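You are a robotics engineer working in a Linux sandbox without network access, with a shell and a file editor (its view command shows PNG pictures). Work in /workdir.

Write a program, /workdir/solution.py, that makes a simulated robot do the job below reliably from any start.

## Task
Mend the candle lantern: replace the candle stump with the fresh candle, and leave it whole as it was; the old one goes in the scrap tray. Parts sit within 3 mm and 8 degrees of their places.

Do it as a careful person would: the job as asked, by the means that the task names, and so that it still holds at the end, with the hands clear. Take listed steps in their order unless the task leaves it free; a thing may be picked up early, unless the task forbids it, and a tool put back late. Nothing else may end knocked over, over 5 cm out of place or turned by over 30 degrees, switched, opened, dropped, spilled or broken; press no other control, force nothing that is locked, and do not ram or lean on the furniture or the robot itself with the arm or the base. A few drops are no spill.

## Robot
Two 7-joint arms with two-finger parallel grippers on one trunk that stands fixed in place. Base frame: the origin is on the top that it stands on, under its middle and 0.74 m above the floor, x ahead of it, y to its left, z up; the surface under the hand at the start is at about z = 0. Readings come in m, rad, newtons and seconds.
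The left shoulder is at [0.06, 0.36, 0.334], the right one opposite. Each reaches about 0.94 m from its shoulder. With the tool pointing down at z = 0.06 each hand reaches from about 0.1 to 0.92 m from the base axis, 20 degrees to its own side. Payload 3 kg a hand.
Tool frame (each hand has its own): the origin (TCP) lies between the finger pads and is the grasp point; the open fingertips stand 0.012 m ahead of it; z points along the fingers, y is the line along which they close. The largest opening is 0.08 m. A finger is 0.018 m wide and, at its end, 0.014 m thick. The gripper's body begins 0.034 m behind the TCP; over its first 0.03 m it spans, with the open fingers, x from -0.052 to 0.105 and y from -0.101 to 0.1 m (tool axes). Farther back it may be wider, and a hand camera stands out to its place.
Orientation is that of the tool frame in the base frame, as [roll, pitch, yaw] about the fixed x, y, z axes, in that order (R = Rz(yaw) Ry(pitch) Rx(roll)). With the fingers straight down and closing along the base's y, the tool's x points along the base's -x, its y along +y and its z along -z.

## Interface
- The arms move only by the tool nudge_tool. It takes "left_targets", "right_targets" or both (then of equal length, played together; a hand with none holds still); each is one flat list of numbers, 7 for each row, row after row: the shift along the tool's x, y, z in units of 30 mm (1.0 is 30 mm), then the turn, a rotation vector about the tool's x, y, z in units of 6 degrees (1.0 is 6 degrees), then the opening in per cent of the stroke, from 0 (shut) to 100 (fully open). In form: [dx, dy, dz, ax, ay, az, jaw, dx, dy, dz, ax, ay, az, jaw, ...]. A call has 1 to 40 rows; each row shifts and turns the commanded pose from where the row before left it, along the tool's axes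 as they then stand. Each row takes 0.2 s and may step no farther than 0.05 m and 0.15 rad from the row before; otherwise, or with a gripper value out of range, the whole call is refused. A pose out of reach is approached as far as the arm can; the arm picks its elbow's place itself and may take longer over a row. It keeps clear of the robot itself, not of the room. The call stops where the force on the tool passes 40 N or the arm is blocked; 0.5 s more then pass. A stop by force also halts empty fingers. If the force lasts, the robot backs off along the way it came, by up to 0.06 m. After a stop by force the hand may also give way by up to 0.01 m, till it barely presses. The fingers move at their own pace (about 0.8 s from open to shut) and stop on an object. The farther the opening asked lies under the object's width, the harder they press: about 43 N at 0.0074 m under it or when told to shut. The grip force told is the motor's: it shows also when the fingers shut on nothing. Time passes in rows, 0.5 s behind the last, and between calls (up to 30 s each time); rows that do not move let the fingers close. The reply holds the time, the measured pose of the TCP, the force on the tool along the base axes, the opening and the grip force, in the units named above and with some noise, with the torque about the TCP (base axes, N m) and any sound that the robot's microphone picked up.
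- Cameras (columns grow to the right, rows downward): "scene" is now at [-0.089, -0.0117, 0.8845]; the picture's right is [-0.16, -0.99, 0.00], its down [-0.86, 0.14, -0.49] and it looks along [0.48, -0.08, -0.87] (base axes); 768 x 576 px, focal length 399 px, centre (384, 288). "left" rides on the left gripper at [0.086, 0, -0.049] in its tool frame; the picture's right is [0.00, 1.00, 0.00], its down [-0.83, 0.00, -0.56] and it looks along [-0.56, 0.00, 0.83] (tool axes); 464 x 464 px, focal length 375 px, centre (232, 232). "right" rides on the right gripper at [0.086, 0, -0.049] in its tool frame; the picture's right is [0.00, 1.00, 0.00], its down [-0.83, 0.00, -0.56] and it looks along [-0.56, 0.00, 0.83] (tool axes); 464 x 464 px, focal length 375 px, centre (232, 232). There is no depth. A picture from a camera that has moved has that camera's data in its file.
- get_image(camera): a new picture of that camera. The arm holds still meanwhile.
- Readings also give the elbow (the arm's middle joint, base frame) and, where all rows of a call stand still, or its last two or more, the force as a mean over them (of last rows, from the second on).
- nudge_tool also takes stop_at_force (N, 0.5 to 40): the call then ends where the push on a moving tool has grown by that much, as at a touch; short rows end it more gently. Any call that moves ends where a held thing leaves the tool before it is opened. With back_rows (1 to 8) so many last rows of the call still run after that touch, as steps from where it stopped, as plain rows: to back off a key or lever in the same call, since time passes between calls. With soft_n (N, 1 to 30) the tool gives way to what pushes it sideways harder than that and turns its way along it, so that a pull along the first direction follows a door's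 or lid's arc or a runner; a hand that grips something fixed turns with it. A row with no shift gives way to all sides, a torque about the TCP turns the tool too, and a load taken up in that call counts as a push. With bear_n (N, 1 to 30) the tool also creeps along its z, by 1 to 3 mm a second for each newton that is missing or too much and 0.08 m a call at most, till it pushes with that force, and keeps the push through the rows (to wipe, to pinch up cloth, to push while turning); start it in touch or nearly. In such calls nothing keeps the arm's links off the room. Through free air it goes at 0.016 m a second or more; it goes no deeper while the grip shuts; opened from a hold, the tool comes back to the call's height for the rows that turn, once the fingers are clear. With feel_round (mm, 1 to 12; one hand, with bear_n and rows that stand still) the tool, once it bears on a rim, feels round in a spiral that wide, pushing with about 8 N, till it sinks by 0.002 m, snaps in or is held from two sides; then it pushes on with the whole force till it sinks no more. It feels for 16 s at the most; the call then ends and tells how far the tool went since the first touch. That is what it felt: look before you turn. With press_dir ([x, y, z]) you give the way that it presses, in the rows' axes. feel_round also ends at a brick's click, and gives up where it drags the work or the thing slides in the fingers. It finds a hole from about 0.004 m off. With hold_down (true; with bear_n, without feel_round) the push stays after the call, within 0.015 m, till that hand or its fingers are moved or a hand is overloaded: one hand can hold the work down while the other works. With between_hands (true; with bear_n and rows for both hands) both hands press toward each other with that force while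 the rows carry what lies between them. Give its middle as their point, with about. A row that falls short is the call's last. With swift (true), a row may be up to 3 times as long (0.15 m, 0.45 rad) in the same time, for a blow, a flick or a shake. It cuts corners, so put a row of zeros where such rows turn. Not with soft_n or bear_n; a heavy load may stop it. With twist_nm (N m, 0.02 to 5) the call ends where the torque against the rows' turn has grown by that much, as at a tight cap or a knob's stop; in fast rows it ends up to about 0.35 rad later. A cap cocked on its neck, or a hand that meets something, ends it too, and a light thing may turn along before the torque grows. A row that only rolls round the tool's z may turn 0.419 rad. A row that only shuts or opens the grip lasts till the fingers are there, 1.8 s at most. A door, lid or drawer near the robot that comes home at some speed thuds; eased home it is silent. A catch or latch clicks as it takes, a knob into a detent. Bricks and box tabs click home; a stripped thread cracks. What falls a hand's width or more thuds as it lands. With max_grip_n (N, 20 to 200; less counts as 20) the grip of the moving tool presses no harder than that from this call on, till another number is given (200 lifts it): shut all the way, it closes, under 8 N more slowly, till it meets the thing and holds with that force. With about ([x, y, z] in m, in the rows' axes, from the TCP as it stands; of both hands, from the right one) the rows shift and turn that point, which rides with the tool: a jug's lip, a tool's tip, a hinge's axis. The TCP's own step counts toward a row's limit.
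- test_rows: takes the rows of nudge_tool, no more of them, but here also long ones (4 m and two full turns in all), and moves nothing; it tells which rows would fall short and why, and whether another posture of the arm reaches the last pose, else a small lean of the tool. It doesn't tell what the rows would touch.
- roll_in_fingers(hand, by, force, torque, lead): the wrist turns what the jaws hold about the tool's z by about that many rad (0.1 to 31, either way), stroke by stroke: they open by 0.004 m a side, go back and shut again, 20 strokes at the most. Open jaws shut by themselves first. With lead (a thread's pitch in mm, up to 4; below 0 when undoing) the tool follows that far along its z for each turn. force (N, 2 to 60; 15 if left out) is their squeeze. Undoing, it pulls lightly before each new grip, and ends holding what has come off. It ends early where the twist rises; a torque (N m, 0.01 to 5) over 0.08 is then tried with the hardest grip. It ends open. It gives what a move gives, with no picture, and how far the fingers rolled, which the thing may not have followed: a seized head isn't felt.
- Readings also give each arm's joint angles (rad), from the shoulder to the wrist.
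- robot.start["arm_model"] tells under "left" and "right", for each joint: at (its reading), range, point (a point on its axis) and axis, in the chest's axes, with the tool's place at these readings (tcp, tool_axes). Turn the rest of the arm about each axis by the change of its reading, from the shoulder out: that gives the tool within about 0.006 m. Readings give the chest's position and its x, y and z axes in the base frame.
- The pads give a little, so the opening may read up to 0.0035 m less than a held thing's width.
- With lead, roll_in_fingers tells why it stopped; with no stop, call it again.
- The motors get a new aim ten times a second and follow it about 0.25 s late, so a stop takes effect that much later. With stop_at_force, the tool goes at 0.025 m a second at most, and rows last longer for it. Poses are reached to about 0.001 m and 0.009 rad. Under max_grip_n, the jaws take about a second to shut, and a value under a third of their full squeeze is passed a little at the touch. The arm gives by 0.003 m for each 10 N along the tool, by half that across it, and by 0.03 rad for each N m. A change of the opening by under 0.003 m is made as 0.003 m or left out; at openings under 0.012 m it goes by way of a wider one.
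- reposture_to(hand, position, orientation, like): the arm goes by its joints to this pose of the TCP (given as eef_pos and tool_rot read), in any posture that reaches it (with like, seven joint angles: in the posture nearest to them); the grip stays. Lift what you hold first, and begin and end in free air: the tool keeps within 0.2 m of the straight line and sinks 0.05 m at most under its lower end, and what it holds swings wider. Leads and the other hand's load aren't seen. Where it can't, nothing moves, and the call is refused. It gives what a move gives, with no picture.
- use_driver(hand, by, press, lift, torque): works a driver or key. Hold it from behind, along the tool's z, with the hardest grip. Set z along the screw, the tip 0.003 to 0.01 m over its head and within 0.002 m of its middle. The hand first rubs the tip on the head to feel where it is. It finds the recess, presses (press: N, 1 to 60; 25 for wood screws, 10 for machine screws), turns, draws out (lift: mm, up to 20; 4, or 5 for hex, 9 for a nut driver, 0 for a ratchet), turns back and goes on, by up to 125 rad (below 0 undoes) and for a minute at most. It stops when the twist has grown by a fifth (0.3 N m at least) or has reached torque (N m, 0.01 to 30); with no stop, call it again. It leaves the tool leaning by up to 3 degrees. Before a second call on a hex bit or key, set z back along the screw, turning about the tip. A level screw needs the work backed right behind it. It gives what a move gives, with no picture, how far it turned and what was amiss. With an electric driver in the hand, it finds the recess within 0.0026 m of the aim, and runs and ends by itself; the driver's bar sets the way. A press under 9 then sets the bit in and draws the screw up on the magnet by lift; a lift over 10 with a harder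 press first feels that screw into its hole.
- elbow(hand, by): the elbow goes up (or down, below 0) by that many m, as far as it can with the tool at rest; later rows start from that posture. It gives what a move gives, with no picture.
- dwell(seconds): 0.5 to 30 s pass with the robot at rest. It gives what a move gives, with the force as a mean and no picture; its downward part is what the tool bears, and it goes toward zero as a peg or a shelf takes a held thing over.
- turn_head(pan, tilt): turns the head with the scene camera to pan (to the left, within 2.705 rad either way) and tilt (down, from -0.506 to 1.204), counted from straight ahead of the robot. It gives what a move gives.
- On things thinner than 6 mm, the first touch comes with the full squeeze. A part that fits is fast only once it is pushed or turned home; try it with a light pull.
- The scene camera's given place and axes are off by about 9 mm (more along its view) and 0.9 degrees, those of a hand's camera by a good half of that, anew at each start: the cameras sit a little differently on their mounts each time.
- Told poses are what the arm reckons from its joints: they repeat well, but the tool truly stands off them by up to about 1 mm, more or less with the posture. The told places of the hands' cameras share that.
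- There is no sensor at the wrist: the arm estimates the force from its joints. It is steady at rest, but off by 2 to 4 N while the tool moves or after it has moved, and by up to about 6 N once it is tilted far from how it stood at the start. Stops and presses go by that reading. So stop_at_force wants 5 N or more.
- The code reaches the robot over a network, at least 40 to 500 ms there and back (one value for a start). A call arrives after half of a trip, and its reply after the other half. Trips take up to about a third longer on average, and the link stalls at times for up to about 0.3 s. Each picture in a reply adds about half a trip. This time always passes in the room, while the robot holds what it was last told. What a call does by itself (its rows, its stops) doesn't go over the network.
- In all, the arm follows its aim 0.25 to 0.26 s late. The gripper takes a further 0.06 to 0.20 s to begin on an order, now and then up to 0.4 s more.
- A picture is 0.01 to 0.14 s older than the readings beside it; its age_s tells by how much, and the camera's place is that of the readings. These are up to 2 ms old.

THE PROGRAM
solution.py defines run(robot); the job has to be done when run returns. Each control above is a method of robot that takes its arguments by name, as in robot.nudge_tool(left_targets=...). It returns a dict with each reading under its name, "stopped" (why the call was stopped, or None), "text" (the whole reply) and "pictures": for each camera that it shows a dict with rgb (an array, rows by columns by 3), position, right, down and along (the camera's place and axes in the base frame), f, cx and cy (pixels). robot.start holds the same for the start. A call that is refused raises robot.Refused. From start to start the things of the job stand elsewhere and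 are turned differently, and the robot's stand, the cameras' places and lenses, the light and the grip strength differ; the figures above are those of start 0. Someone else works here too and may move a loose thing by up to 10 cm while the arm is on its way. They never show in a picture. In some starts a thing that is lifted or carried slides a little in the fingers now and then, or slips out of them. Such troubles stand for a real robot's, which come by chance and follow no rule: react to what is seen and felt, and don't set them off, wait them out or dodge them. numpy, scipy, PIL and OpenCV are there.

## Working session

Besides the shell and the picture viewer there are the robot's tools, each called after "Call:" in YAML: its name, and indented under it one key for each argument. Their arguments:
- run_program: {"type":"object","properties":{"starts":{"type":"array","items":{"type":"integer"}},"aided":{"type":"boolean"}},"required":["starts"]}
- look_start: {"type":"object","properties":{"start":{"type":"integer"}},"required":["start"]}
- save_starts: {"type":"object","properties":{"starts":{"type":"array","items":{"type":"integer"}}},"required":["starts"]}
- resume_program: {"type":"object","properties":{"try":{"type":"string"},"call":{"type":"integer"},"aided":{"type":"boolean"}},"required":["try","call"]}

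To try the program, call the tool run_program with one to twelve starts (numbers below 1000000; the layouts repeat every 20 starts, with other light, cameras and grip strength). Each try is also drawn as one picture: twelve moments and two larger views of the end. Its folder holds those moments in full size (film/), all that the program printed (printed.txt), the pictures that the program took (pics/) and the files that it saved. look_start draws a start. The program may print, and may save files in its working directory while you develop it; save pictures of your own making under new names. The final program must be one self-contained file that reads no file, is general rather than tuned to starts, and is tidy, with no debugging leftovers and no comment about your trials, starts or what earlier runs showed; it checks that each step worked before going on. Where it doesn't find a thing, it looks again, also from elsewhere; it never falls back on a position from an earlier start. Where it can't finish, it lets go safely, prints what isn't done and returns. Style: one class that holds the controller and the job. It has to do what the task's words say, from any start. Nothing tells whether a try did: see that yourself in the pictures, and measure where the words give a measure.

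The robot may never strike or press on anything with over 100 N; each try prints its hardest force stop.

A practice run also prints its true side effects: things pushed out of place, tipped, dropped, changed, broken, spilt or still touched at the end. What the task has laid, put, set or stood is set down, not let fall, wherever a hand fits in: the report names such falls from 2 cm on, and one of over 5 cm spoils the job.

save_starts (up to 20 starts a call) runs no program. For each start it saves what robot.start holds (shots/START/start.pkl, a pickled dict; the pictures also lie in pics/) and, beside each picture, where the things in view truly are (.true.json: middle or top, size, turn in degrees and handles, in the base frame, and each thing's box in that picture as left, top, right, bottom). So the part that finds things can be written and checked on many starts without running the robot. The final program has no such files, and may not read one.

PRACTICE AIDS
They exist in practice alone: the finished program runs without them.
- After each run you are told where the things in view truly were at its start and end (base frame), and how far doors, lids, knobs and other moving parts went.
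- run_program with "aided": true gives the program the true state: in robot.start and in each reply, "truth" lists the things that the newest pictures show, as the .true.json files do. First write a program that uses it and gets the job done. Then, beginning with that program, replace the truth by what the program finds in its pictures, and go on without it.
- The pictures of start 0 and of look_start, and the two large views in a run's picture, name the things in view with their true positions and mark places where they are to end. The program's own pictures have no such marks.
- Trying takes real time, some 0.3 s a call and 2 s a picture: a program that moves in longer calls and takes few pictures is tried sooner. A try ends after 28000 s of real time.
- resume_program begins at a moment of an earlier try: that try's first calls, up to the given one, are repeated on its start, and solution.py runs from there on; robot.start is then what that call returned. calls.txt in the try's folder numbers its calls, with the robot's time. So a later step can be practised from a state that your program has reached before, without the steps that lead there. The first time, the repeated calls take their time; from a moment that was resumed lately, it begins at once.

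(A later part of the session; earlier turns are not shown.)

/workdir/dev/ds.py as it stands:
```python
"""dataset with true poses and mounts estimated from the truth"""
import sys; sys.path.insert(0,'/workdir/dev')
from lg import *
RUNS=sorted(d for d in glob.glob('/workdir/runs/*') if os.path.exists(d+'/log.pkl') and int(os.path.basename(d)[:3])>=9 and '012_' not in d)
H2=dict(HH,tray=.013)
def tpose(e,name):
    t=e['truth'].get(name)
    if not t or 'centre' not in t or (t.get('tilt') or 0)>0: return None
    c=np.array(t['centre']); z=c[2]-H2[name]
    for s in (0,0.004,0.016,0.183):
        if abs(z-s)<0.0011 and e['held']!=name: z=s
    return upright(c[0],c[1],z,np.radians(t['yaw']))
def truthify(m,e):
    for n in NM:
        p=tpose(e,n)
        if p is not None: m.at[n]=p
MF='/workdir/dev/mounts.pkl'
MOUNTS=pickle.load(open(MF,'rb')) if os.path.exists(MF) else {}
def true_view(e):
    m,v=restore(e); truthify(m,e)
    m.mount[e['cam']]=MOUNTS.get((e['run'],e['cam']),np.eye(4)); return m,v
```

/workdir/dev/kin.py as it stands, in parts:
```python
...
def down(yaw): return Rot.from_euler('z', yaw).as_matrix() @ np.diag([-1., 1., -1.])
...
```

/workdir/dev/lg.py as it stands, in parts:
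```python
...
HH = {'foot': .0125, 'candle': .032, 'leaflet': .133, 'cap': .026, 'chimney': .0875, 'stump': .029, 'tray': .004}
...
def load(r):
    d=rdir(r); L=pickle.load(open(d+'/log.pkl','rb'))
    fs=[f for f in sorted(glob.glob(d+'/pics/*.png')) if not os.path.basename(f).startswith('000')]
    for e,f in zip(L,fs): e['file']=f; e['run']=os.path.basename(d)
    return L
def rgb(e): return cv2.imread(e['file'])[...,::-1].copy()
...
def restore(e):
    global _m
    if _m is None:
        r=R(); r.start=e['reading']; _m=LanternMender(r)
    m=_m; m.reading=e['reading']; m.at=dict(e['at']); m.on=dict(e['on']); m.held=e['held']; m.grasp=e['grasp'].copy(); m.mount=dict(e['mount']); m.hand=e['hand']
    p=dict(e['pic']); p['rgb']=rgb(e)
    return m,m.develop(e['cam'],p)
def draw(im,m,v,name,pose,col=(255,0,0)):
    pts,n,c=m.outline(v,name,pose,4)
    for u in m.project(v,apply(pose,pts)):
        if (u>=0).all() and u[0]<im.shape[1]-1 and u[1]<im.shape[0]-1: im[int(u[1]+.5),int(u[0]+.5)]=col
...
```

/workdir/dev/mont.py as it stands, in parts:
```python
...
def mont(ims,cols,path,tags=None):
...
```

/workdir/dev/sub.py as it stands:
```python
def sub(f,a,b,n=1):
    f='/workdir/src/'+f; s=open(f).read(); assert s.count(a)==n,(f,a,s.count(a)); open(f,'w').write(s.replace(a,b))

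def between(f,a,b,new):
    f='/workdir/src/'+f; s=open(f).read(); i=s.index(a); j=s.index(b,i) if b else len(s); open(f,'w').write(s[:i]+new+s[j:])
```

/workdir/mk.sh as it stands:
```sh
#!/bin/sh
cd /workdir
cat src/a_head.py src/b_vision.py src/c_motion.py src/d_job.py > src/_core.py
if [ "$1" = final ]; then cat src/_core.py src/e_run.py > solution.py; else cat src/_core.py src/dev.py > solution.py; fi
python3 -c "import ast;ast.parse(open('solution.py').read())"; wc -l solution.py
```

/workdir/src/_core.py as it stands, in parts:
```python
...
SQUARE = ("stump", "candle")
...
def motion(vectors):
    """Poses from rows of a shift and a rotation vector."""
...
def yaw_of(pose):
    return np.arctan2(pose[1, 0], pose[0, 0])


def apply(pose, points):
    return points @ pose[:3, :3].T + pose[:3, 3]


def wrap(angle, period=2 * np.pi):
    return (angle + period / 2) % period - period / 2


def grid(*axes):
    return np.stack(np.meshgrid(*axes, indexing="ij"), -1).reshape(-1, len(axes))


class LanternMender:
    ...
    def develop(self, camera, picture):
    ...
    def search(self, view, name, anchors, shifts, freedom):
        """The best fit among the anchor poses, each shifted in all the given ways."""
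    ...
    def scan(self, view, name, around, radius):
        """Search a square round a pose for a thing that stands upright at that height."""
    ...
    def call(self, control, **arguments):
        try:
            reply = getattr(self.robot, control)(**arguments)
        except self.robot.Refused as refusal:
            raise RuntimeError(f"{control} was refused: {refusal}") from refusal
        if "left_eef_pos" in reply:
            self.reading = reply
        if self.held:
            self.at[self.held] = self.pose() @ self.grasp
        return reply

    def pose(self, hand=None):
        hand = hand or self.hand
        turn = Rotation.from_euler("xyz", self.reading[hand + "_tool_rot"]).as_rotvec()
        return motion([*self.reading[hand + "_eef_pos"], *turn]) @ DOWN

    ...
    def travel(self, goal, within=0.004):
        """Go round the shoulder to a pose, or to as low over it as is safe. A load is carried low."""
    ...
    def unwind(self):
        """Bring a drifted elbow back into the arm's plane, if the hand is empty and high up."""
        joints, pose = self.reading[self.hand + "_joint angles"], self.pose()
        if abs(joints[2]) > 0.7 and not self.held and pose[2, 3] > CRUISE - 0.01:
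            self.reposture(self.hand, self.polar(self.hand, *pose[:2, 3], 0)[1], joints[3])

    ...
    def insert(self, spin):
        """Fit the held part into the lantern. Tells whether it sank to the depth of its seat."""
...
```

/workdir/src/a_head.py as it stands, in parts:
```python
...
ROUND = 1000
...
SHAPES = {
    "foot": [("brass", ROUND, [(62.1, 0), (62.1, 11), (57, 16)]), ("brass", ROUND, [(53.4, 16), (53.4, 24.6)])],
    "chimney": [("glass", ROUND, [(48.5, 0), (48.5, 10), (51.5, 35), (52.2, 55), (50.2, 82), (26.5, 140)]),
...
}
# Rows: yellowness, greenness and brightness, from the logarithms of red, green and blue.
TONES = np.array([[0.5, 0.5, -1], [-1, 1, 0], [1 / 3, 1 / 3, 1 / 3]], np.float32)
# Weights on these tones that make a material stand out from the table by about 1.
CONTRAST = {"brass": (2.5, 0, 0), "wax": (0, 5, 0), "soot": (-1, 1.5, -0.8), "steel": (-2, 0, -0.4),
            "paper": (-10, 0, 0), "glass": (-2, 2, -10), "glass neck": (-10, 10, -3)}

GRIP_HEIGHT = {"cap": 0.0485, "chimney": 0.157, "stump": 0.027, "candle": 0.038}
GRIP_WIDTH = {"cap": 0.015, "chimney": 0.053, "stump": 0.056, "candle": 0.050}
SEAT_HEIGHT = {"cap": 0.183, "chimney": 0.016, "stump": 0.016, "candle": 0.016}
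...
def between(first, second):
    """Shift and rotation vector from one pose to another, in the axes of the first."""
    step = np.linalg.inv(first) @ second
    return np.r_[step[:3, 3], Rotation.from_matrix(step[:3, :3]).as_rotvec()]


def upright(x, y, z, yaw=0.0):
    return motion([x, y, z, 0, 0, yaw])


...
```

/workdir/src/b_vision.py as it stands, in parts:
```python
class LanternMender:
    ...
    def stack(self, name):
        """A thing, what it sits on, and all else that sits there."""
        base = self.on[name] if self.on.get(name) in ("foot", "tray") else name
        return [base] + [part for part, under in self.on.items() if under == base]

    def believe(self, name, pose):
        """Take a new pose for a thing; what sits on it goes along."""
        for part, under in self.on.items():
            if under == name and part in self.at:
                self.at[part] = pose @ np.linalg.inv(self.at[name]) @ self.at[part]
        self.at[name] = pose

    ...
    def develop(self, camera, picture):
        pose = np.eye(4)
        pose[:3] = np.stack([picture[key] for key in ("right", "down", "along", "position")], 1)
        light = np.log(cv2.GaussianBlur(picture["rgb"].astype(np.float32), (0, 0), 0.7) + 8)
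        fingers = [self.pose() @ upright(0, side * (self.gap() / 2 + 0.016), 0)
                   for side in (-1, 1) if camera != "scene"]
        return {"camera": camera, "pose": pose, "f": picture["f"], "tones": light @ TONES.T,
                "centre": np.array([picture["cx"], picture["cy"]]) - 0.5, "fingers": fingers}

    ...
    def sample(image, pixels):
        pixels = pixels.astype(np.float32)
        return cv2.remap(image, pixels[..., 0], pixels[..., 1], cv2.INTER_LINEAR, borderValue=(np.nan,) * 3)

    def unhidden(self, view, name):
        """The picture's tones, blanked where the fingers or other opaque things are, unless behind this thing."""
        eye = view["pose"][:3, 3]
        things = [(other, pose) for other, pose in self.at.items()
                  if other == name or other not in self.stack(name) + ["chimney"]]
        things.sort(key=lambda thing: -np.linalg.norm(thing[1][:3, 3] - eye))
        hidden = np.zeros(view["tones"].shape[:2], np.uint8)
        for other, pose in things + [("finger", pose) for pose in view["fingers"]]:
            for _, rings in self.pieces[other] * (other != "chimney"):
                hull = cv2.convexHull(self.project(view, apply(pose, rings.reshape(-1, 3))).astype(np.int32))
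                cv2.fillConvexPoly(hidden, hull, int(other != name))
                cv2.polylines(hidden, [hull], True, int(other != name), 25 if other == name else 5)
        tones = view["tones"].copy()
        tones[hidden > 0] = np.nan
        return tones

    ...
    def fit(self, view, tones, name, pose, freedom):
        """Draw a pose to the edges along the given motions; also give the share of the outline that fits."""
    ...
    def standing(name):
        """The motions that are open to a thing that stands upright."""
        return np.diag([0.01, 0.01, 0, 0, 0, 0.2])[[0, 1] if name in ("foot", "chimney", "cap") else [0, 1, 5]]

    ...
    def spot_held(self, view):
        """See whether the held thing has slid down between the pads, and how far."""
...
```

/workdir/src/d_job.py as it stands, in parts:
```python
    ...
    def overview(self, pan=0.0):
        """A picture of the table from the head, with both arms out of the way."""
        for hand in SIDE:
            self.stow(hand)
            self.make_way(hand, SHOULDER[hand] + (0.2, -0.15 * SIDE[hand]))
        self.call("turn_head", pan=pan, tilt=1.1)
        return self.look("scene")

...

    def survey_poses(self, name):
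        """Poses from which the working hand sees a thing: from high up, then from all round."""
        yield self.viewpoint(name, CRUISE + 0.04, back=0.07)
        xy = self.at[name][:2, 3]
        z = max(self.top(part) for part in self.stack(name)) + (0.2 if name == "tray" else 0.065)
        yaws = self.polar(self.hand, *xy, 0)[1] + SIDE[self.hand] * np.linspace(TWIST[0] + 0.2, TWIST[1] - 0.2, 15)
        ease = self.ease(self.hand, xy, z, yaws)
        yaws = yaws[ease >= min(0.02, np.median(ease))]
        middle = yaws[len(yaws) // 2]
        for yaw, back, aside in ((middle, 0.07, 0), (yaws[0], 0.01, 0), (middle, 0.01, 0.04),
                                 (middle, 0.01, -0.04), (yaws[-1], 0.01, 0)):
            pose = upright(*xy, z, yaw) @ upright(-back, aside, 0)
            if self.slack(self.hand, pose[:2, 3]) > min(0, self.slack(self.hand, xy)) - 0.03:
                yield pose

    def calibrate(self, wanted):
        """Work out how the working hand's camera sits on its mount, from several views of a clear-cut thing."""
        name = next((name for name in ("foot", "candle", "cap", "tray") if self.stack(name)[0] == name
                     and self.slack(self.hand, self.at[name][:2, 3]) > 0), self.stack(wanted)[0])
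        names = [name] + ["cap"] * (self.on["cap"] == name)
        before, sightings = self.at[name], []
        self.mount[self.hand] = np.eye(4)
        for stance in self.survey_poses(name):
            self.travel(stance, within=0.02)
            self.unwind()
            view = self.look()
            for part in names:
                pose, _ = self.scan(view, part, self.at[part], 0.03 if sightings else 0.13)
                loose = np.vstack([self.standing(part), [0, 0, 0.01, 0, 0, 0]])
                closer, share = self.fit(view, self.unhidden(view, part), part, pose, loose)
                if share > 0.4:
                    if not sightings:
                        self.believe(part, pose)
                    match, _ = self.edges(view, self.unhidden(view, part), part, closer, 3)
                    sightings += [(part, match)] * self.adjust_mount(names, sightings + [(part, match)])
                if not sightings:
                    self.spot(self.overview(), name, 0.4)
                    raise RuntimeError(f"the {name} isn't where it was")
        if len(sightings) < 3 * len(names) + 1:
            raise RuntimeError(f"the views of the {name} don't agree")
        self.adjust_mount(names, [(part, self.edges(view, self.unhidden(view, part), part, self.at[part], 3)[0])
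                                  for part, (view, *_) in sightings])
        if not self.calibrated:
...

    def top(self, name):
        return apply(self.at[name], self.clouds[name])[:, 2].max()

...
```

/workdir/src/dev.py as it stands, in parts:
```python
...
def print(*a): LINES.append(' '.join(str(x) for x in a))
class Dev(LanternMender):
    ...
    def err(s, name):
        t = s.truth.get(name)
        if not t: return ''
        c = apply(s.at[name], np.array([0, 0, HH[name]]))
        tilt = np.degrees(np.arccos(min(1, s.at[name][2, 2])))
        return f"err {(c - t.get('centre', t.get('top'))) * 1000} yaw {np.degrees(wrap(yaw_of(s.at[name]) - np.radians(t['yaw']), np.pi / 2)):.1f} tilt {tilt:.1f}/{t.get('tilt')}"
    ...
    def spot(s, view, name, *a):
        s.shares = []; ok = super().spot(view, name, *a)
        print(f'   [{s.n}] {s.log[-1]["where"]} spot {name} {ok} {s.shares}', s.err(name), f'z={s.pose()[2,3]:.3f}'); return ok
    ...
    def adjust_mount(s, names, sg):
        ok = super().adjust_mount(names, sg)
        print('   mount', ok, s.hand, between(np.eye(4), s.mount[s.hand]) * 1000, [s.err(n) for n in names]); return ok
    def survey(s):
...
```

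```bash
cd /workdir; cp -r src src_bak2; cat > /tmp/e3.py <<'EOF'
import sys; sys.path.insert(0,'/workdir/dev')
from sub import *
between('a_head.py','# Rows: yellowness','GRIP_HEIGHT','''# Rows: yellowness, greenness and brightness, from the logarithms of red, green and blue.
TONES = np.array([[0.5, 0.5, -1], [-1, 1, 0], [1 / 3, 1 / 3, 1 / 3]], np.float32)
CEILING = 0.45
# Weights on these tones that make a material stand out from the table by about 1.
CONTRAST = {"brass": (2.5, 0, 0, 0), "wax": (0, 5, 0, 0), "soot": (-1, 1.5, -0.8, 0), "steel": (-2, 0, -0.4, 0),
            "paper": (-10, 0, 0, 0), "glass": (-2, 2, -10, 0), "glass neck": (-10, 10, -3, 0), "brass foot": (0, 0, 0, 3.5)}

''')
sub('a_head.py','''"foot": [("brass", ROUND, [(62.1, 0), (62.1, 11), (57, 16)]), ("brass", ROUND, [(53.4, 16), (53.4, 24.6)])],''',
'''"foot": [("brass foot", ROUND, [(62.1, 0), (62.1, 11), (57, 16)]),
             ("brass foot", ROUND, [(53.4, 16), (53.4, 24.6)])],''')
sub('b_vision.py','''        return {"camera": camera, "pose": pose, "f": picture["f"], "tones": light @ TONES.T,''','''        tones = light @ TONES.T
        tones = np.dstack([tones, np.minimum(tones[..., 0], np.median(tones[..., 0]) + CEILING)])
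        return {"camera": camera, "pose": pose, "f": picture["f"], "tones": tones,''')
sub('b_vision.py','(np.nan,) * 3','(np.nan,) * 4')
sub('b_vision.py','''                  if other == name or other not in self.stack(name) + ["chimney"]]''','''                  if other in (name, self.held) or other not in self.stack(name) + ["chimney"]]''')
sub('b_vision.py','''            for _, rings in self.pieces[other] * (other != "chimney"):''','''            for _, rings in self.pieces[other] * (other != "chimney" or name != "chimney"):''')
sub('b_vision.py','''        things.sort(key=lambda thing: -np.linalg.norm(thing[1][:3, 3] - eye))''','''        things.sort(key=lambda thing: (thing[0] == self.held, -np.linalg.norm(thing[1][:3, 3] - eye)))''')
EOF
python3 /tmp/e3.py; ./mk.sh
sed -i 's/int(os.path.basename(d)\[:3\])>=9 and .012_. not in d/int(os.path.basename(d)[:3])>=9 and os.path.basename(d)[:3] not in ("012","015","016","017","018")/; s/MOUNTS.get((e\[.run.\],e\[.cam.\]),np.eye(4)); return/MOUNTS.get((e["run"],e["cam"]),e["mount"][e["cam"]]); return/' dev/ds.py
cat > dev/foot.py <<'EOF'
import sys; sys.path.insert(0,'/workdir/dev')
from ds import *
import lg, collections
from multiprocessing import Pool
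for kv in sys.argv[2:]: exec(kv, lg.__dict__)
def one(d):
    out=[]; rs=np.random.RandomState(1); cnt=collections.Counter()
    for e in load(d):
        if e['cam']=='scene' or e['where'][0] in('sight','calibrate'): continue
        p=tpose(e,'foot')
        if p is None: continue
        m,v=true_view(e)
        if np.linalg.norm((m.pose()-p)[:2,3])>(0.08 if not e['held'] else 0.02): continue
        key=(e['held'],tuple(sorted(n for n in e['on'] if e['on'][n]=='foot')),round(m.pose()[2,3]/0.03),e['cam'])
        cnt[key]+=1
        if cnt[key]>1: continue
        m.believe('foot',upright(*rs.uniform(-.002,.002,2),0)@p)
        t=m.unhidden(v,'foot'); l,ls=m.fit(v,t,'foot',m.at['foot'],m.standing('foot'))
        W=[]
        for dx,dy in ((.016,0),(-.016,0),(0,.016),(0,-.016),(.009,0),(-.009,0)):
            w,ws=m.fit(v,t,'foot',upright(*(m.pose()[:2,:2]@[dx,dy]),0)@p,m.standing('foot'))
            if np.linalg.norm((w-l)[:2,3])>0.003: W.append(ws)
        out.append((str(e['held']),'chimney' in key[1],m.pose()[2,3]<0.15,e['run'],e['n'],*((l-p)[:2,3]@m.pose()[:2,:2]*1000),ls,max(W+[0])))
    return out
if __name__=='__main__':
    with Pool(2) as P: O=sum(P.map(one,RUNS[::-int(sys.argv[1])],1),[])
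    G=collections.defaultdict(list)
    for x in O: G[x[:3]].append(x)
    for k,X in sorted(G.items()):
        v=np.array([x[5:] for x in X]); i=np.argmin(v[:,2]-v[:,3])
        print(k,len(v),'mean',v[:,:2].mean(0),'sd',v[:,:2].std(0),'share',np.percentile(v[:,2],[0,10,50]),'wrong',np.percentile(v[:,3],[50,90,100]),'worst',X[i][3:5],v[i])
EOF
time timeout 500 python3 dev/foot.py 1; timeout 500 python3 dev/foot.py 1 CEILING=9
```

```text
1031 solution.py
('None', False, np.False_) 49 mean [-0.15  0.1 ] sd [0.83 0.47] share [0.72 0.8  0.93] wrong [0.   0.   0.09] worst ('011_start8', 139) [-0.84 -0.28  0.78  0.09]
('None', False, np.True_) 73 mean [ 0.04 -0.04] sd [0.53 0.49] share [0.63 0.73 0.79] wrong [0.1  0.17 0.23] worst ('013_start17', 211) [ 0.24 -0.47  0.63  0.13]
('None', True, np.False_) 226 mean [-0.35  0.1 ] sd [0.63 0.53] share [0.48 0.56 0.75] wrong [0.1  0.17 0.3 ] worst ('010_start2', 27) [ 0.06 -0.41  0.48  0.12]
('candle', False, np.False_) 1 mean [-0.15  0.18] sd [0. 0.] share [0.94 0.94 0.94] wrong [0. 0. 0.] worst ('010_start2', 201) [-0.15  0.18  0.94  0.  ]
('candle', False, np.True_) 36 mean [ 0.14 -0.17] sd [0.59 0.88] share [0.35 0.65 0.92] wrong [0.18 0.33 0.48] worst ('014_start105', 162) [-0.13  2.16  0.35  0.48]
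('cap', True, np.False_) 52 mean [-0.45  0.2 ] sd [0.6  0.69] share [0.5  0.54 0.71] wrong [0.11 0.17 0.18] worst ('011_start2', 213) [-0.26 -0.33  0.5   0.08]
('chimney', False, np.False_) 57 mean [-0.41  0.04] sd [0.61 0.71] share [0.64 0.89 0.9 ] wrong [0.03 0.19 0.21] worst ('014_start101', 302) [-0.37 -2.12  0.64  0.03]
('stump', False, np.True_) 28 mean [ 0.21 -0.05] sd [0.44 0.47] share [0.82 0.87 0.91] wrong [0.18 0.24 0.28] worst ('013_start14', 90) [0.21 0.07 0.82 0.27]
('None', False, np.False_) 49 mean [-0.01  0.11] sd [0.89 0.47] share [0.74 0.79 0.9 ] wrong [0.38 0.41 0.49] worst ('014_start102', 69) [-0.72 -0.51  0.74  0.39]
('None', False, np.True_) 73 mean [ 0.09 -0.03] sd [0.51 0.49] share [0.63 0.73 0.81] wrong [0.41 0.48 0.57] worst ('013_start17', 211) [ 0.3  -0.47  0.63  0.42]
('None', True, np.False_) 226 mean [-0.08  0.11] sd [0.77 0.54] share [0.35 0.56 0.74] wrong [0.34 0.39 0.7 ] worst ('014_start101', 30) [6.02 0.42 0.35 0.7 ]
('candle', False, np.False_) 1 mean [0.11 0.09] sd [0. 0.] share [0.94 0.94 0.94] wrong [0.29 0.29 0.29] worst ('010_start2', 201) [0.11 0.09 0.94 0.29]
('candle', False, np.True_) 36 mean [0.18 0.03] sd [0.62 0.74] share [0.41 0.7  0.93] wrong [0.55 0.63 0.67] worst ('014_start105', 166) [0.09 1.21 0.48 0.67]
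('cap', True, np.False_) 52 mean [-0.23  0.22] sd [0.61 0.69] share [0.5  0.54 0.71] wrong [0.34 0.37 0.4 ] worst ('011_start2', 210) [ 0.26 -0.41  0.53  0.35]
('chimney', False, np.False_) 57 mean [-0.12  0.06] sd [0.59 0.71] share [0.63 0.85 0.9 ] wrong [0.56 0.72 0.85] worst ('014_start101', 302) [-0.23 -2.08  0.63  0.74]
('stump', False, np.True_) 28 mean [ 0.25 -0.04] sd [0.45 0.47] share [0.81 0.88 0.93] wrong [0.57 0.63 0.69] worst ('013_start14', 90) [0.39 0.08 0.81 0.58]
real	0m36.485s
user	1m10.956s
sys	0m0.518s
```

```bash
cd /workdir; python3 - <<'EOF'
import sys; sys.path.insert(0,'dev')
from ds import *
ims=[]
for r,n in (('014_start105',162),('014_start105',166),('010_start2',27)):
    e=[e for e in load('runs/'+r) if e['n']==n][0]
    m,v=true_view(e)
    y=v['tones'][...,0]; print(np.percentile(y,[10,30,50,70,90]))
    t=m.unhidden(v,'foot')
    g=np.nan_to_num((t[...,3]-np.median(y))*3.5*120+60).clip(0,255).astype(np.uint8)
    im=np.dstack([g]*3).copy()
    p,s=m.scan(v,'foot',m.at['foot'],0.02); print(s,(p-m.at['foot'])[:2,3]@m.pose()[:2,:2]*1000)
    draw(im,m,v,'foot',p); ims.append(im)
mont(ims,3,'/tmp/m.png',['a','b','c'])
EOF
```

```text
[0.21 0.25 0.35 0.39 1.06]
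0.5 [ 0.88 -2.1 ]
[0.21 0.25 0.34 0.42 1.1 ]
0.3836734693877551 [ 0.16 -0.5 ]
[0.09 0.15 0.24 0.25 0.58]
0.47701149425287354 [ 0.06 -0.41]
```

View /tmp/m.png

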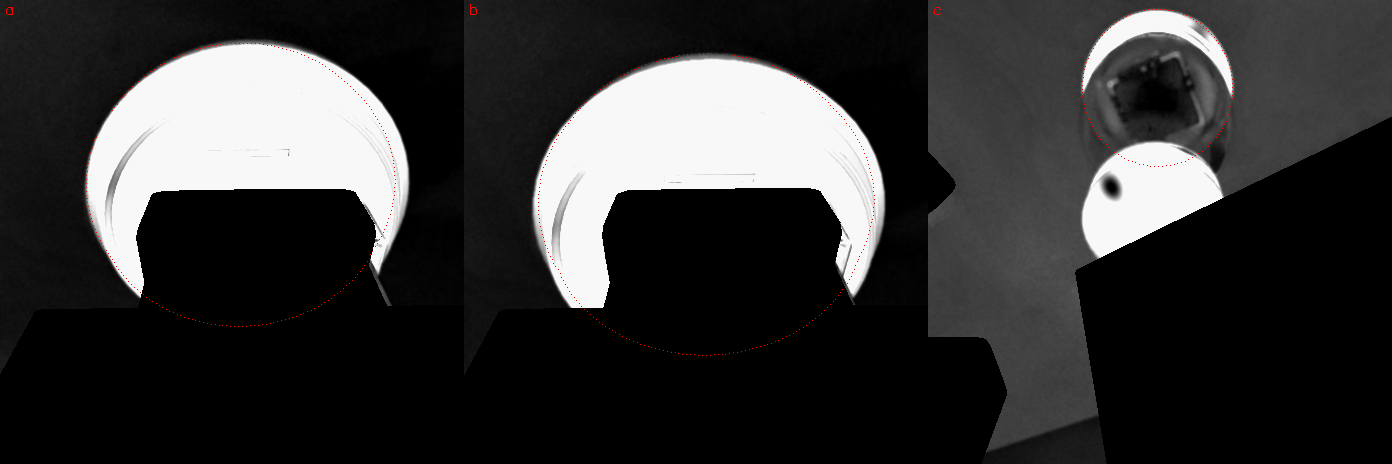

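```bash
cd /workdir; python3 - <<'EOF'
import sys; sys.path.insert(0,'dev')
from ds import *
for e in load('runs/014_start105'):
    if e['cam']!='right' or e['n']>190 or 116<e['n']<140: continue
    m,v=true_view(e); p=tpose(e,'foot')
    if p is None: continue
    out=[]
    for mount in (np.eye(4),e['mount']['right']):
        m.mount['right']=mount
        loose=np.diag([.01,.01,.01,0,0,0])[:3]
        st=np.arange(-8,9)*0.002
        q,s=m.search(v,'foot',[upright(0,0,z)@p for z in (-.008,0,.008)],grid(st,st,[0]),loose)
        out+= [m.pose()[:3,:3].T@(q-p)[:3,3]*1000, round(s,2)]
    print(e['n'],e['held'],m.pose()[2,3].round(3),e['pic']['f'],*out,between(np.eye(4),e['mount']['right'])*1000)
EOF
```

```text
104 None 0.356 375.4 [-4.65  6.07 -4.43] 0.92 [-4.65  6.07 -4.43] 0.92 [0. 0. 0. 0. 0. 0.]
106 None 0.089 375.4 [-1.33  6.52 -2.42] 0.87 [-3.32  6.54  4.18] 0.88 [-0.01  1.35 -6.09 -3.96 -0.    0.05]
108 None 0.089 375.4 [-5.29  6.9  -1.12] 0.79 [-6.48  9.16  7.16] 0.83 [  1.71   1.25  -7.45 -14.19   3.16   1.12]
110 None 0.088 375.4 [-3.05  6.03 -1.16] 0.88 [-9.12 -1.67  7.88] 0.96 [ -7.63  -3.46 -10.   -21.35  -1.39   2.96]
112 None 0.09 375.4 [-2.77  7.02 -1.24] 0.83 [-8.61 -0.86  7.99] 0.91 [ -7.63  -3.46 -10.   -21.35  -1.39   2.96]
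114 None 0.089 375.4 [-3.25  8.44 -1.39] 0.94 [-9.03  0.41  7.68] 0.95 [ -7.63  -3.46 -10.   -21.35  -1.39   2.96]
141 None 0.089 375.4 [-3.5   8.47 -1.41] 0.94 [-1.22  0.57  6.12] 0.95 [ -7.38   3.67  -4.51 -13.05  -2.81  13.02]
145 None 0.318 375.4 [-11.13  19.66  -8.1 ] 0.0 [-11.13  19.66  -8.1 ] 0.0 [ -6.48   3.92  -4.48 -12.58  -2.27  10.87]
147 None 0.32 375.4 [-5.06  5.98 -3.73] 0.93 [ 0.2  -0.36  4.67] 0.93 [ -6.48   3.92  -4.48 -12.58  -2.27  10.87]
149 None 0.32 375.4 [-11.38  19.56  -7.99] 0.0 [-11.38  19.56  -7.99] 0.0 [ -6.48   3.92  -4.48 -12.58  -2.27  10.87]
152 None 0.112 375.4 [-1.53 22.52 -8.14] 0.0 [-1.53 22.52 -8.14] 0.0 [ -6.48   3.92  -4.48 -12.58  -2.27  10.87]
155 None 0.038 375.4 [-1.28 22.59 -8.01] 0.0 [-1.28 22.59 -8.01] 0.0 [ -6.48   3.92  -4.48 -12.58  -2.27  10.87]
160 candle 0.063 375.4 [-1.29 22.59 -8.01] 0.0 [-1.29 22.59 -8.01] 0.0 [ -6.48   3.92  -4.48 -12.58  -2.27  10.87]
162 candle 0.087 375.4 [-3.25  7.   -0.41] 0.9 [-0.8   0.38  6.31] 0.95 [ -6.48   3.92  -4.48 -12.58  -2.27  10.87]
166 candle 0.072 375.4 [-3.05  7.07 -0.35] 0.91 [-0.84  0.3   6.58] 0.96 [ -6.48   3.92  -4.48 -12.58  -2.27  10.87]
169 candle 0.087 375.4 [-3.8   7.04 -0.56] 0.89 [-1.35  0.52  6.22] 0.94 [ -6.48   3.92  -4.48 -12.58  -2.27  10.87]
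175 candle 0.072 375.4 [-3.42  6.94 -0.2 ] 0.92 [-1.18  0.31  6.61] 0.96 [ -6.48   3.92  -4.48 -12.58  -2.27  10.87]
184 candle 0.08 375.4 [-3.7   7.2  -0.34] 0.9 [-1.37  0.6   6.44] 0.94 [ -6.48   3.92  -4.48 -12.58  -2.27  10.87]
```

```bash
cd /workdir; cat > /tmp/e4.py <<'EOF'
import sys; sys.path.insert(0,'/workdir/dev')
from sub import *
between('d_job.py','        names = [name] + ["cap"]','    def top(','''        before, sightings, agreeing = self.at[name], [], []
        parts = [name] + ["cap"] * ("cap" not in self.handled and name == "foot")
        steps = np.arange(-8, 9) * 0.002
        self.mount[self.hand] = np.eye(4)
        for stance in self.survey_poses(name):
            self.travel(stance, within=0.02)
            self.unwind()
            view = self.look()
            if not sightings and not self.spot(view, name):
                self.spot(self.overview(), name, 0.4)
                raise RuntimeError(f"the {name} isn't where it was")
            for part in parts:
                pose, share = self.search(view, part, [upright(0, 0, z) @ self.at[part] for z in (-0.009, 0, 0.009)],
                                          grid(steps, steps, [0]), np.vstack([self.standing(part), 0.01 * np.eye(6)[2]]))
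                if share > 0.4:
                    seen = np.linalg.solve(view["pose"] @ self.mount[self.hand], pose[:, 3])[:3]
                    sightings.append((view["pose"], seen, self.at[part][2, 3]))
                    agreeing = self.adjust_mount(name, sightings)
        if len(agreeing) < 3 * len(parts) + 1:
            raise RuntimeError(f"the views of the {name} don't agree")
        self.adjust_mount(name, agreeing)
        if not self.calibrated:
            offset = upright(*(self.at[name] - before)[:3, 3].clip(-0.035, 0.035))
            for other in set(self.at) - set(self.stack(name)):
                self.at[other] = offset @ self.at[other]
            self.bare = self.bare + offset[:2, 3]
        self.calibrated.add(self.hand)

    def adjust_mount(self, name, sightings):
        """Take the camera's offset and the thing's place that fit the sightings best; give those that agree.
        A sighting is the camera's told pose, a point of the thing's axis as it saw it, and that point's height."""
        spread = np.array([0.004, 0.004, 0.007, 0.008, 0.008, 0.008])
        eyes, seen, heights = map(np.array, zip(*sightings))
        distance = np.linalg.norm(seen, axis=1, keepdims=True)
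        rays, doubt_in_depth = seen / distance, 1 - 1 / np.hypot(1, 25 * distance ** 2)

        def misses(x):
            points = np.array([[*x[6:] / 1000, z, 1] for z in heights])
            miss = np.linalg.solve(eyes @ motion(x[:6] * spread), points[..., None])[:, :3, 0] - seen
            return 1000 * (miss - doubt_in_depth * rays * (miss * rays).sum(1, keepdims=True))

        x = least_squares(lambda x: np.r_[misses(x).ravel(), x[:6]], np.r_[np.zeros(6), 1000 * self.at[name][:2, 3]],
                          loss="soft_l1", f_scale=2).x
        self.mount[self.hand] = motion(x[:6] * spread)
        self.believe(name, upright(*x[6:] / 1000, self.at[name][2, 3], yaw_of(self.at[name])))
        return [sighting for sighting, miss in zip(sightings, misses(x)) if np.linalg.norm(miss) < 4]

''')
sub('dev.py','''        ok = super().adjust_mount(names, sg)
        print('   mount', ok, s.hand, between(np.eye(4), s.mount[s.hand]) * 1000, [s.err(n) for n in names]); return ok''',
'''        ok = super().adjust_mount(names, sg)
        print('   mount', len(ok), len(sg), s.hand, between(np.eye(4), s.mount[s.hand]) * 1000, s.err(names)); return ok''')
EOF
python3 /tmp/e4.py; ./mk.sh
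cat > dev/cal.py <<'EOF'
import sys; sys.path.insert(0,'/workdir/dev')
from ds import *
from multiprocessing import Pool
import time
def one(d):
    L=load(d); out=[]; groups=[]
    for i,e in enumerate(L):
        if e['where'][0] in('sight','calibrate'):
            if not groups or groups[-1][-1] is not L[i-1] or L[i-1]['cam']!=e['cam']: groups.append([])
            groups[-1].append(e)
    for g in groups:
        if len(g)<6: continue
        g=g[:6]
        if g[0]['where'][0]=='sight': g=[g[i] for i in (0,5,1,3,4,2)]
        m,v=restore(g[0]); it=iter(g); m.calibrated={'x'}; m.handled={n for n in m.on if m.on[n]!='foot'}-{'candle'}
        m.travel=lambda *a,**k:None; m.unwind=lambda:None; m.survey_poses=lambda n:range(len(g))
        def look(c=None):
            e=next(it); m.reading=e['reading']; return m.develop(e['cam'],dict(e['pic'],rgb=rgb(e)))
        m.look=look; xy=g[3]['reading'][m.hand+'_eef_pos'][:2]
        name=min(['foot','candle','stump','cap'],key=lambda n:np.linalg.norm(m.at[n][:2,3]-xy)-0.02*(n=='foot'))
        m.slack=lambda h,p:-1; log=[]
        def adj(n,s): r=LanternMender.adjust_mount(m,n,s); log.append((len(r),len(s))); return r
        m.adjust_mount=adj; t0=time.time()
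        try: m.calibrate(name); msg=''
        except Exception as x: msg=repr(x)[:60]
        for k in ('travel','unwind','survey_poses','look','slack','adjust_mount'): delattr(m,k)
        mo=m.mount[m.hand].copy(); hand=m.hand; E={}
        for e in L:
            if e['cam']!=hand or e['where'][0]!='pick' or e['held']: continue
            m,v=true_view(e); m.mount[hand]=mo
            for n in ('foot','cap','candle'):
                p=tpose(e,n)
                if p is None or np.linalg.norm((m.pose()-p)[:2,3])>0.02 or (n=='candle' and e['on'][n]=='foot'): continue
                q,sh=m.fit(v,m.unhidden(v,n),n,p,np.vstack([m.standing(n),0.01*np.eye(6)[2]]))
                q2,sh2=m.fit(v,m.unhidden(v,n),n,p,m.standing(n))
                if sh>0.4: E.setdefault((n,bool(np.linalg.norm((m.pose()-p)[:3,3])>0.13)),[]).append([*((q2-p)[:2,3]@m.pose()[:2,:2]*1000),(q-p)[2,3]*1000])
        E={k:np.mean(x,0) for k,x in E.items()}
        out.append((f"{g[0]['run']:13s}{hand:6s}{name:7s}{log[-2:]} mount {(between(np.eye(4),mo)*1000).round(0)} {msg}",E,g[0]['run'],hand,mo))
    return out
if __name__=='__main__':
    import collections; A=collections.defaultdict(list); NEW={}
    with Pool(2) as P:
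        for o in P.imap(one,[d for d in RUNS if int(os.path.basename(d)[:3])>=int(sys.argv[1])]):
            for l,E,r,h,mo in o:
                NEW[r,h]=mo
                if 'Error' in l or max([np.abs(x).max() for x in E.values()]+[0])>float(sys.argv[2]): print(l,{k[0]+'-far'*k[1]:x.round(1).tolist() for k,x in E.items()})
                for k,x in E.items(): A[k].append(x)
    for k,x in sorted(A.items()): print(k,len(x),np.mean(x,0),np.std(x,0))
    pickle.dump(NEW,open('/workdir/dev/mounts_new.pkl','wb'))
EOF
time timeout 550 python3 dev/cal.py 10 3
```

```text
1026 solution.py
('candle', False) 14 [ 0.01 -0.17  0.01] [0.61 0.89 0.32]
('cap', False) 28 [0.2  0.14 0.34] [0.84 0.68 0.3 ]
('foot', False) 28 [0.35 0.09 0.05] [0.6  0.82 0.35]
('foot', True) 28 [-0.36  0.17  0.23] [0.91 0.77 0.57]
real	0m21.437s
user	0m41.158s
sys	0m0.446s
```

```bash
cd /workdir; cp dev/mounts.pkl dev/mounts_truth.pkl; python3 - <<'EOF'
import pickle
a=pickle.load(open('/workdir/dev/mounts.pkl','rb')); a.update(pickle.load(open('/workdir/dev/mounts_new.pkl','rb'))); pickle.dump(a,open('/workdir/dev/mounts.pkl','wb'))
EOF
cat > /tmp/e5.py <<'EOF'
import sys; sys.path.insert(0,'/workdir/dev')
from sub import *
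between('b_vision.py','    def spot_held','','''    def spot_held(self, view):
        """Measure how the held thing sits between the pads, and whether it has slid down."""
        name, believed = self.held, self.at[self.held]
        freedom = np.array([[*0.003 * self.grasp[1, :3], 0, 0, 0], [0, 0, 0.002, 0, 0, 0], [0, 0, 0, 0, 0, 0.1]])
        freedom = freedom[:3 if name in SQUARE else 2]
        pose, share = self.fit(view, self.unhidden(view, name), name, believed, freedom)
        anchors = [upright(0, 0, self.sunk - sunk) @ believed for sunk in np.arange(0, 0.032, 0.006)]
        elsewhere, rival = self.search(view, name, anchors, grid([0], [0], np.linspace(-0.003, 0.003, 5)), freedom)
        if rival > share + 0.15:
            pose, share = elsewhere, rival
        if share > 0.4:
            slide = (believed - pose)[2, 3]
            if abs(slide) < (0.007 if name == "chimney" else 0.0025):
                pose = upright(0, 0, slide) @ pose
            else:
                self.sunk += slide
            self.grasp, self.at[name] = np.linalg.inv(self.pose()) @ pose, pose

''')
EOF
python3 /tmp/e5.py; ./mk.sh
cat > dev/chain.py <<'EOF'
import sys; sys.path.insert(0,'/workdir/dev')
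from ds import *
import lg, collections
from multiprocessing import Pool
for kv in sys.argv[3:]: exec(kv, lg.__dict__)
def cen(e,n):
    t=e['truth'].get(n); return None if not t or 'centre' not in t else np.array(t['centre'])
def one(d):
    L=load(d); out=[]
    for i,e in enumerate(L[:-1]):
        n=L[i+1]['held']
        if e['held'] or not n or n=='stump' or e['where'][0]!='pick' or e['on'][n]!='table' or tpose(e,n) is None or (e['run'],e['cam']) not in MOUNTS: continue
        m,v=true_view(e); m.handled={n}
        if not m.spot(v,n,0.01): out.append((n,e['run'],e['n'],'notseen')); continue
        g=np.linalg.inv(m.pose())@m.at[n]; g[1,3]=0; sunk=0
        if n in SQUARE: g=g@upright(0,0,0,-wrap(yaw_of(g),np.pi/2))
        k=0
        for f in L[i+1:]:
            if f['held']!=n or k>=3: break
            m,v=true_view(f); m.grasp=g; m.sunk=sunk; m.at[n]=m.pose()@g; m.handled={n}
            m.spot_held(v); g,sunk=m.grasp,m.sunk
            c,p=cen(f,n),tpose(f,'foot')
            if c is None or p is None or np.linalg.norm((m.pose()-p)[:2,3])>0.01 or f['truth'][n]['tilt']>1: continue
            k+=1
            eh=apply(m.at[n],np.array([0,0,HH[n]]))-c
            if not m.spot(v,'foot',0.01): out.append((n,e['run'],f['n'],'nofoot')); continue
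            ef=(m.at['foot']-p)[:3,3]; R=m.pose()[:3,:3]
            dy=wrap(yaw_of(m.at[n])-np.radians(f['truth'][n]['yaw'])-(yaw_of(m.at['foot'])-yaw_of(p)),np.pi/2)*(n in SQUARE)
            out.append((n,e['run'],f['n'],np.r_[((eh-ef)@R)[:2]*1000,eh[2]*1000,np.degrees(dy),(eh@R)[:2]*1000,(ef@R)[:2]*1000,sunk*1000]))
    return out
if __name__=='__main__':
    with Pool(2) as P: O=sum(P.map(one,[r for r in RUNS if int(os.path.basename(r)[:3])>=int(sys.argv[1])],1),[])
    G=collections.defaultdict(list)
    for x in O:
        if isinstance(x[3],str) or np.abs(x[3][:4]).max()>float(sys.argv[2]): print(x[:3],x[3] if isinstance(x[3],str) else x[3].round(1))
        if not isinstance(x[3],str): G[x[0]].append(x[3])
    print('rel x y, z, yaw | held x y | foot x y | sunk')
    for k,v in G.items(): print(k,len(v),'median',np.median(v,0),'\n   sd',np.std(v,0))
EOF
time timeout 550 python3 dev/chain.py 10 2.2
```

```text
1033 solution.py
('candle', '010_start2', 206) [ 2.9  2.5 -5.9  1.7  2.4  2.6 -0.4  0.1  3.9]
('candle', '010_start2', 211) [ 3.5  1.5 -6.   2.4  2.8  1.5 -0.7  0.   3.9]
('candle', '010_start5', 235) [ 1.3 -0.5 15.3 -5.6  1.2 -0.6 -0.1 -0.1 10.3]
('chimney', '011_start8', 159) [-2.6 -1.  -0.  -0.  -2.8  0.1 -0.3  1.1  0. ]
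('candle', '014_start101', 138) [ 0.5  0.4 -2.5  3.6  1.8 -0.5  1.4 -0.9  3.2]
('candle', '014_start101', 146) [-0.  -0.2 -2.6  0.5  1.4 -0.9  1.4 -0.8  3.2]
('chimney', '014_start101', 296) [-3.  -2.6 -0.2  0.  -3.  -4.1  0.  -1.5  0. ]
('chimney', '014_start101', 302) [-3.7 -0.9 -0.5  0.  -3.3 -2.8  0.4 -1.8  0. ]
('chimney', '014_start101', 305) [-4.2 -2.2 -0.1  0.  -4.2 -3.7 -0.1 -1.5  0. ]
('chimney', '014_start101', 352) [-3.   2.2  0.8  0.  -2.8  0.3  0.2 -1.9  0. ]
('chimney', '014_start101', 355) [-2.7 -2.   0.5  0.  -2.7 -3.6  0.1 -1.5  0. ]
('chimney', '014_start101', 393) [-5.3  1.4  0.1 -0.  -5.1 -0.4  0.2 -1.8  0. ]
('chimney', '014_start101', 398) [-5.4  2.4 -0.8 -0.  -5.   0.4  0.4 -2.   0. ]
('chimney', '014_start101', 401) [-5.1  1.9  0.  -0.  -4.7  0.2  0.4 -1.7  0. ]
('chimney', '014_start101', 438) [-4.1 -2.6  7.  -0.  -3.9 -4.2  0.2 -1.5 -7.4]
('chimney', '014_start101', 443) [-4.9 -3.1  7.2  0.  -4.1 -4.6  0.8 -1.5 -7.4]
('chimney', '014_start101', 446) [-4.7 -3.   6.9  0.  -4.3 -4.6  0.5 -1.6 -7.4]
('chimney', '014_start101', 483) [-3.5 -2.4  0.8  0.  -3.4 -3.9  0.2 -1.5  0. ]
('chimney', '014_start101', 489) [-3.3 -0.8  1.  -0.  -3.1 -2.3  0.2 -1.6  0. ]
('chimney', '014_start101', 492) [-3.  -2.6  1.1 -0.  -3.  -4.1 -0.  -1.5  0. ]
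('candle', '014_start104', 123) [ 0.7 -0.8  0.2 -3.2  0.7  0.7 -0.1  1.5  0. ]
('candle', '014_start104', 211) [ 0.3 -0.5 -0.3 -3.5 -0.3  0.3 -0.6  0.7  0. ]
('candle', '014_start104', 298) [ 1.1 -0.3 -0.6 -3.4  0.4  0.3 -0.7  0.6  0. ]
('chimney', '014_start104', 330) [ 3.9 -0.2 -0.1  0.   2.6  0.7 -1.3  0.8  0. ]
('chimney', '014_start104', 336) [ 3.  -0.5 -1.1  0.   1.8  0.1 -1.2  0.6  0. ]
('candle', '014_start105', 162) [ 2.4  0.3 -3.6 -0.5  3.   0.1  0.6 -0.2  3.4]
('candle', '014_start105', 166) [ 2.8  1.5 -4.  -0.2  3.5  1.2  0.7 -0.2  3.4]
('candle', '014_start105', 356) [ 1.1 -0.1 -3.4  0.2  2.4 -0.3  1.2 -0.1  2.6]
('candle', '014_start105', 362) [ 2.2  0.7 -2.7 -0.1  3.   0.5  0.8 -0.2  2.6]
('candle', '014_start105', 372) [ 1.9  0.9 -3.3 -0.5  2.8  0.7  0.9 -0.3  2.6]
rel x y, z, yaw | held x y | foot x y | sunk
candle 50 median [ 0.63  0.13 -0.25 -0.08  0.97  0.05  0.37 -0.24  0.  ] 
   sd [0.95 0.59 2.8  1.43 1.32 0.8  0.92 0.69 1.86]
chimney 40 median [-0.85  0.35 -0.11  0.   -1.89 -0.26  0.04 -0.94  0.  ] 
   sd [2.26 1.55 1.99 0.   2.06 1.98 0.64 1.04 1.96]
cap 22 median [ 0.76 -0.05 -0.05  0.    0.13 -0.07 -0.77 -0.21  0.  ] 
   sd [0.92 0.57 0.49 0.   0.92 0.75 0.68 0.92 0.  ]
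real	0m15.334s
user	0m28.672s
sys	0m0.185s
```

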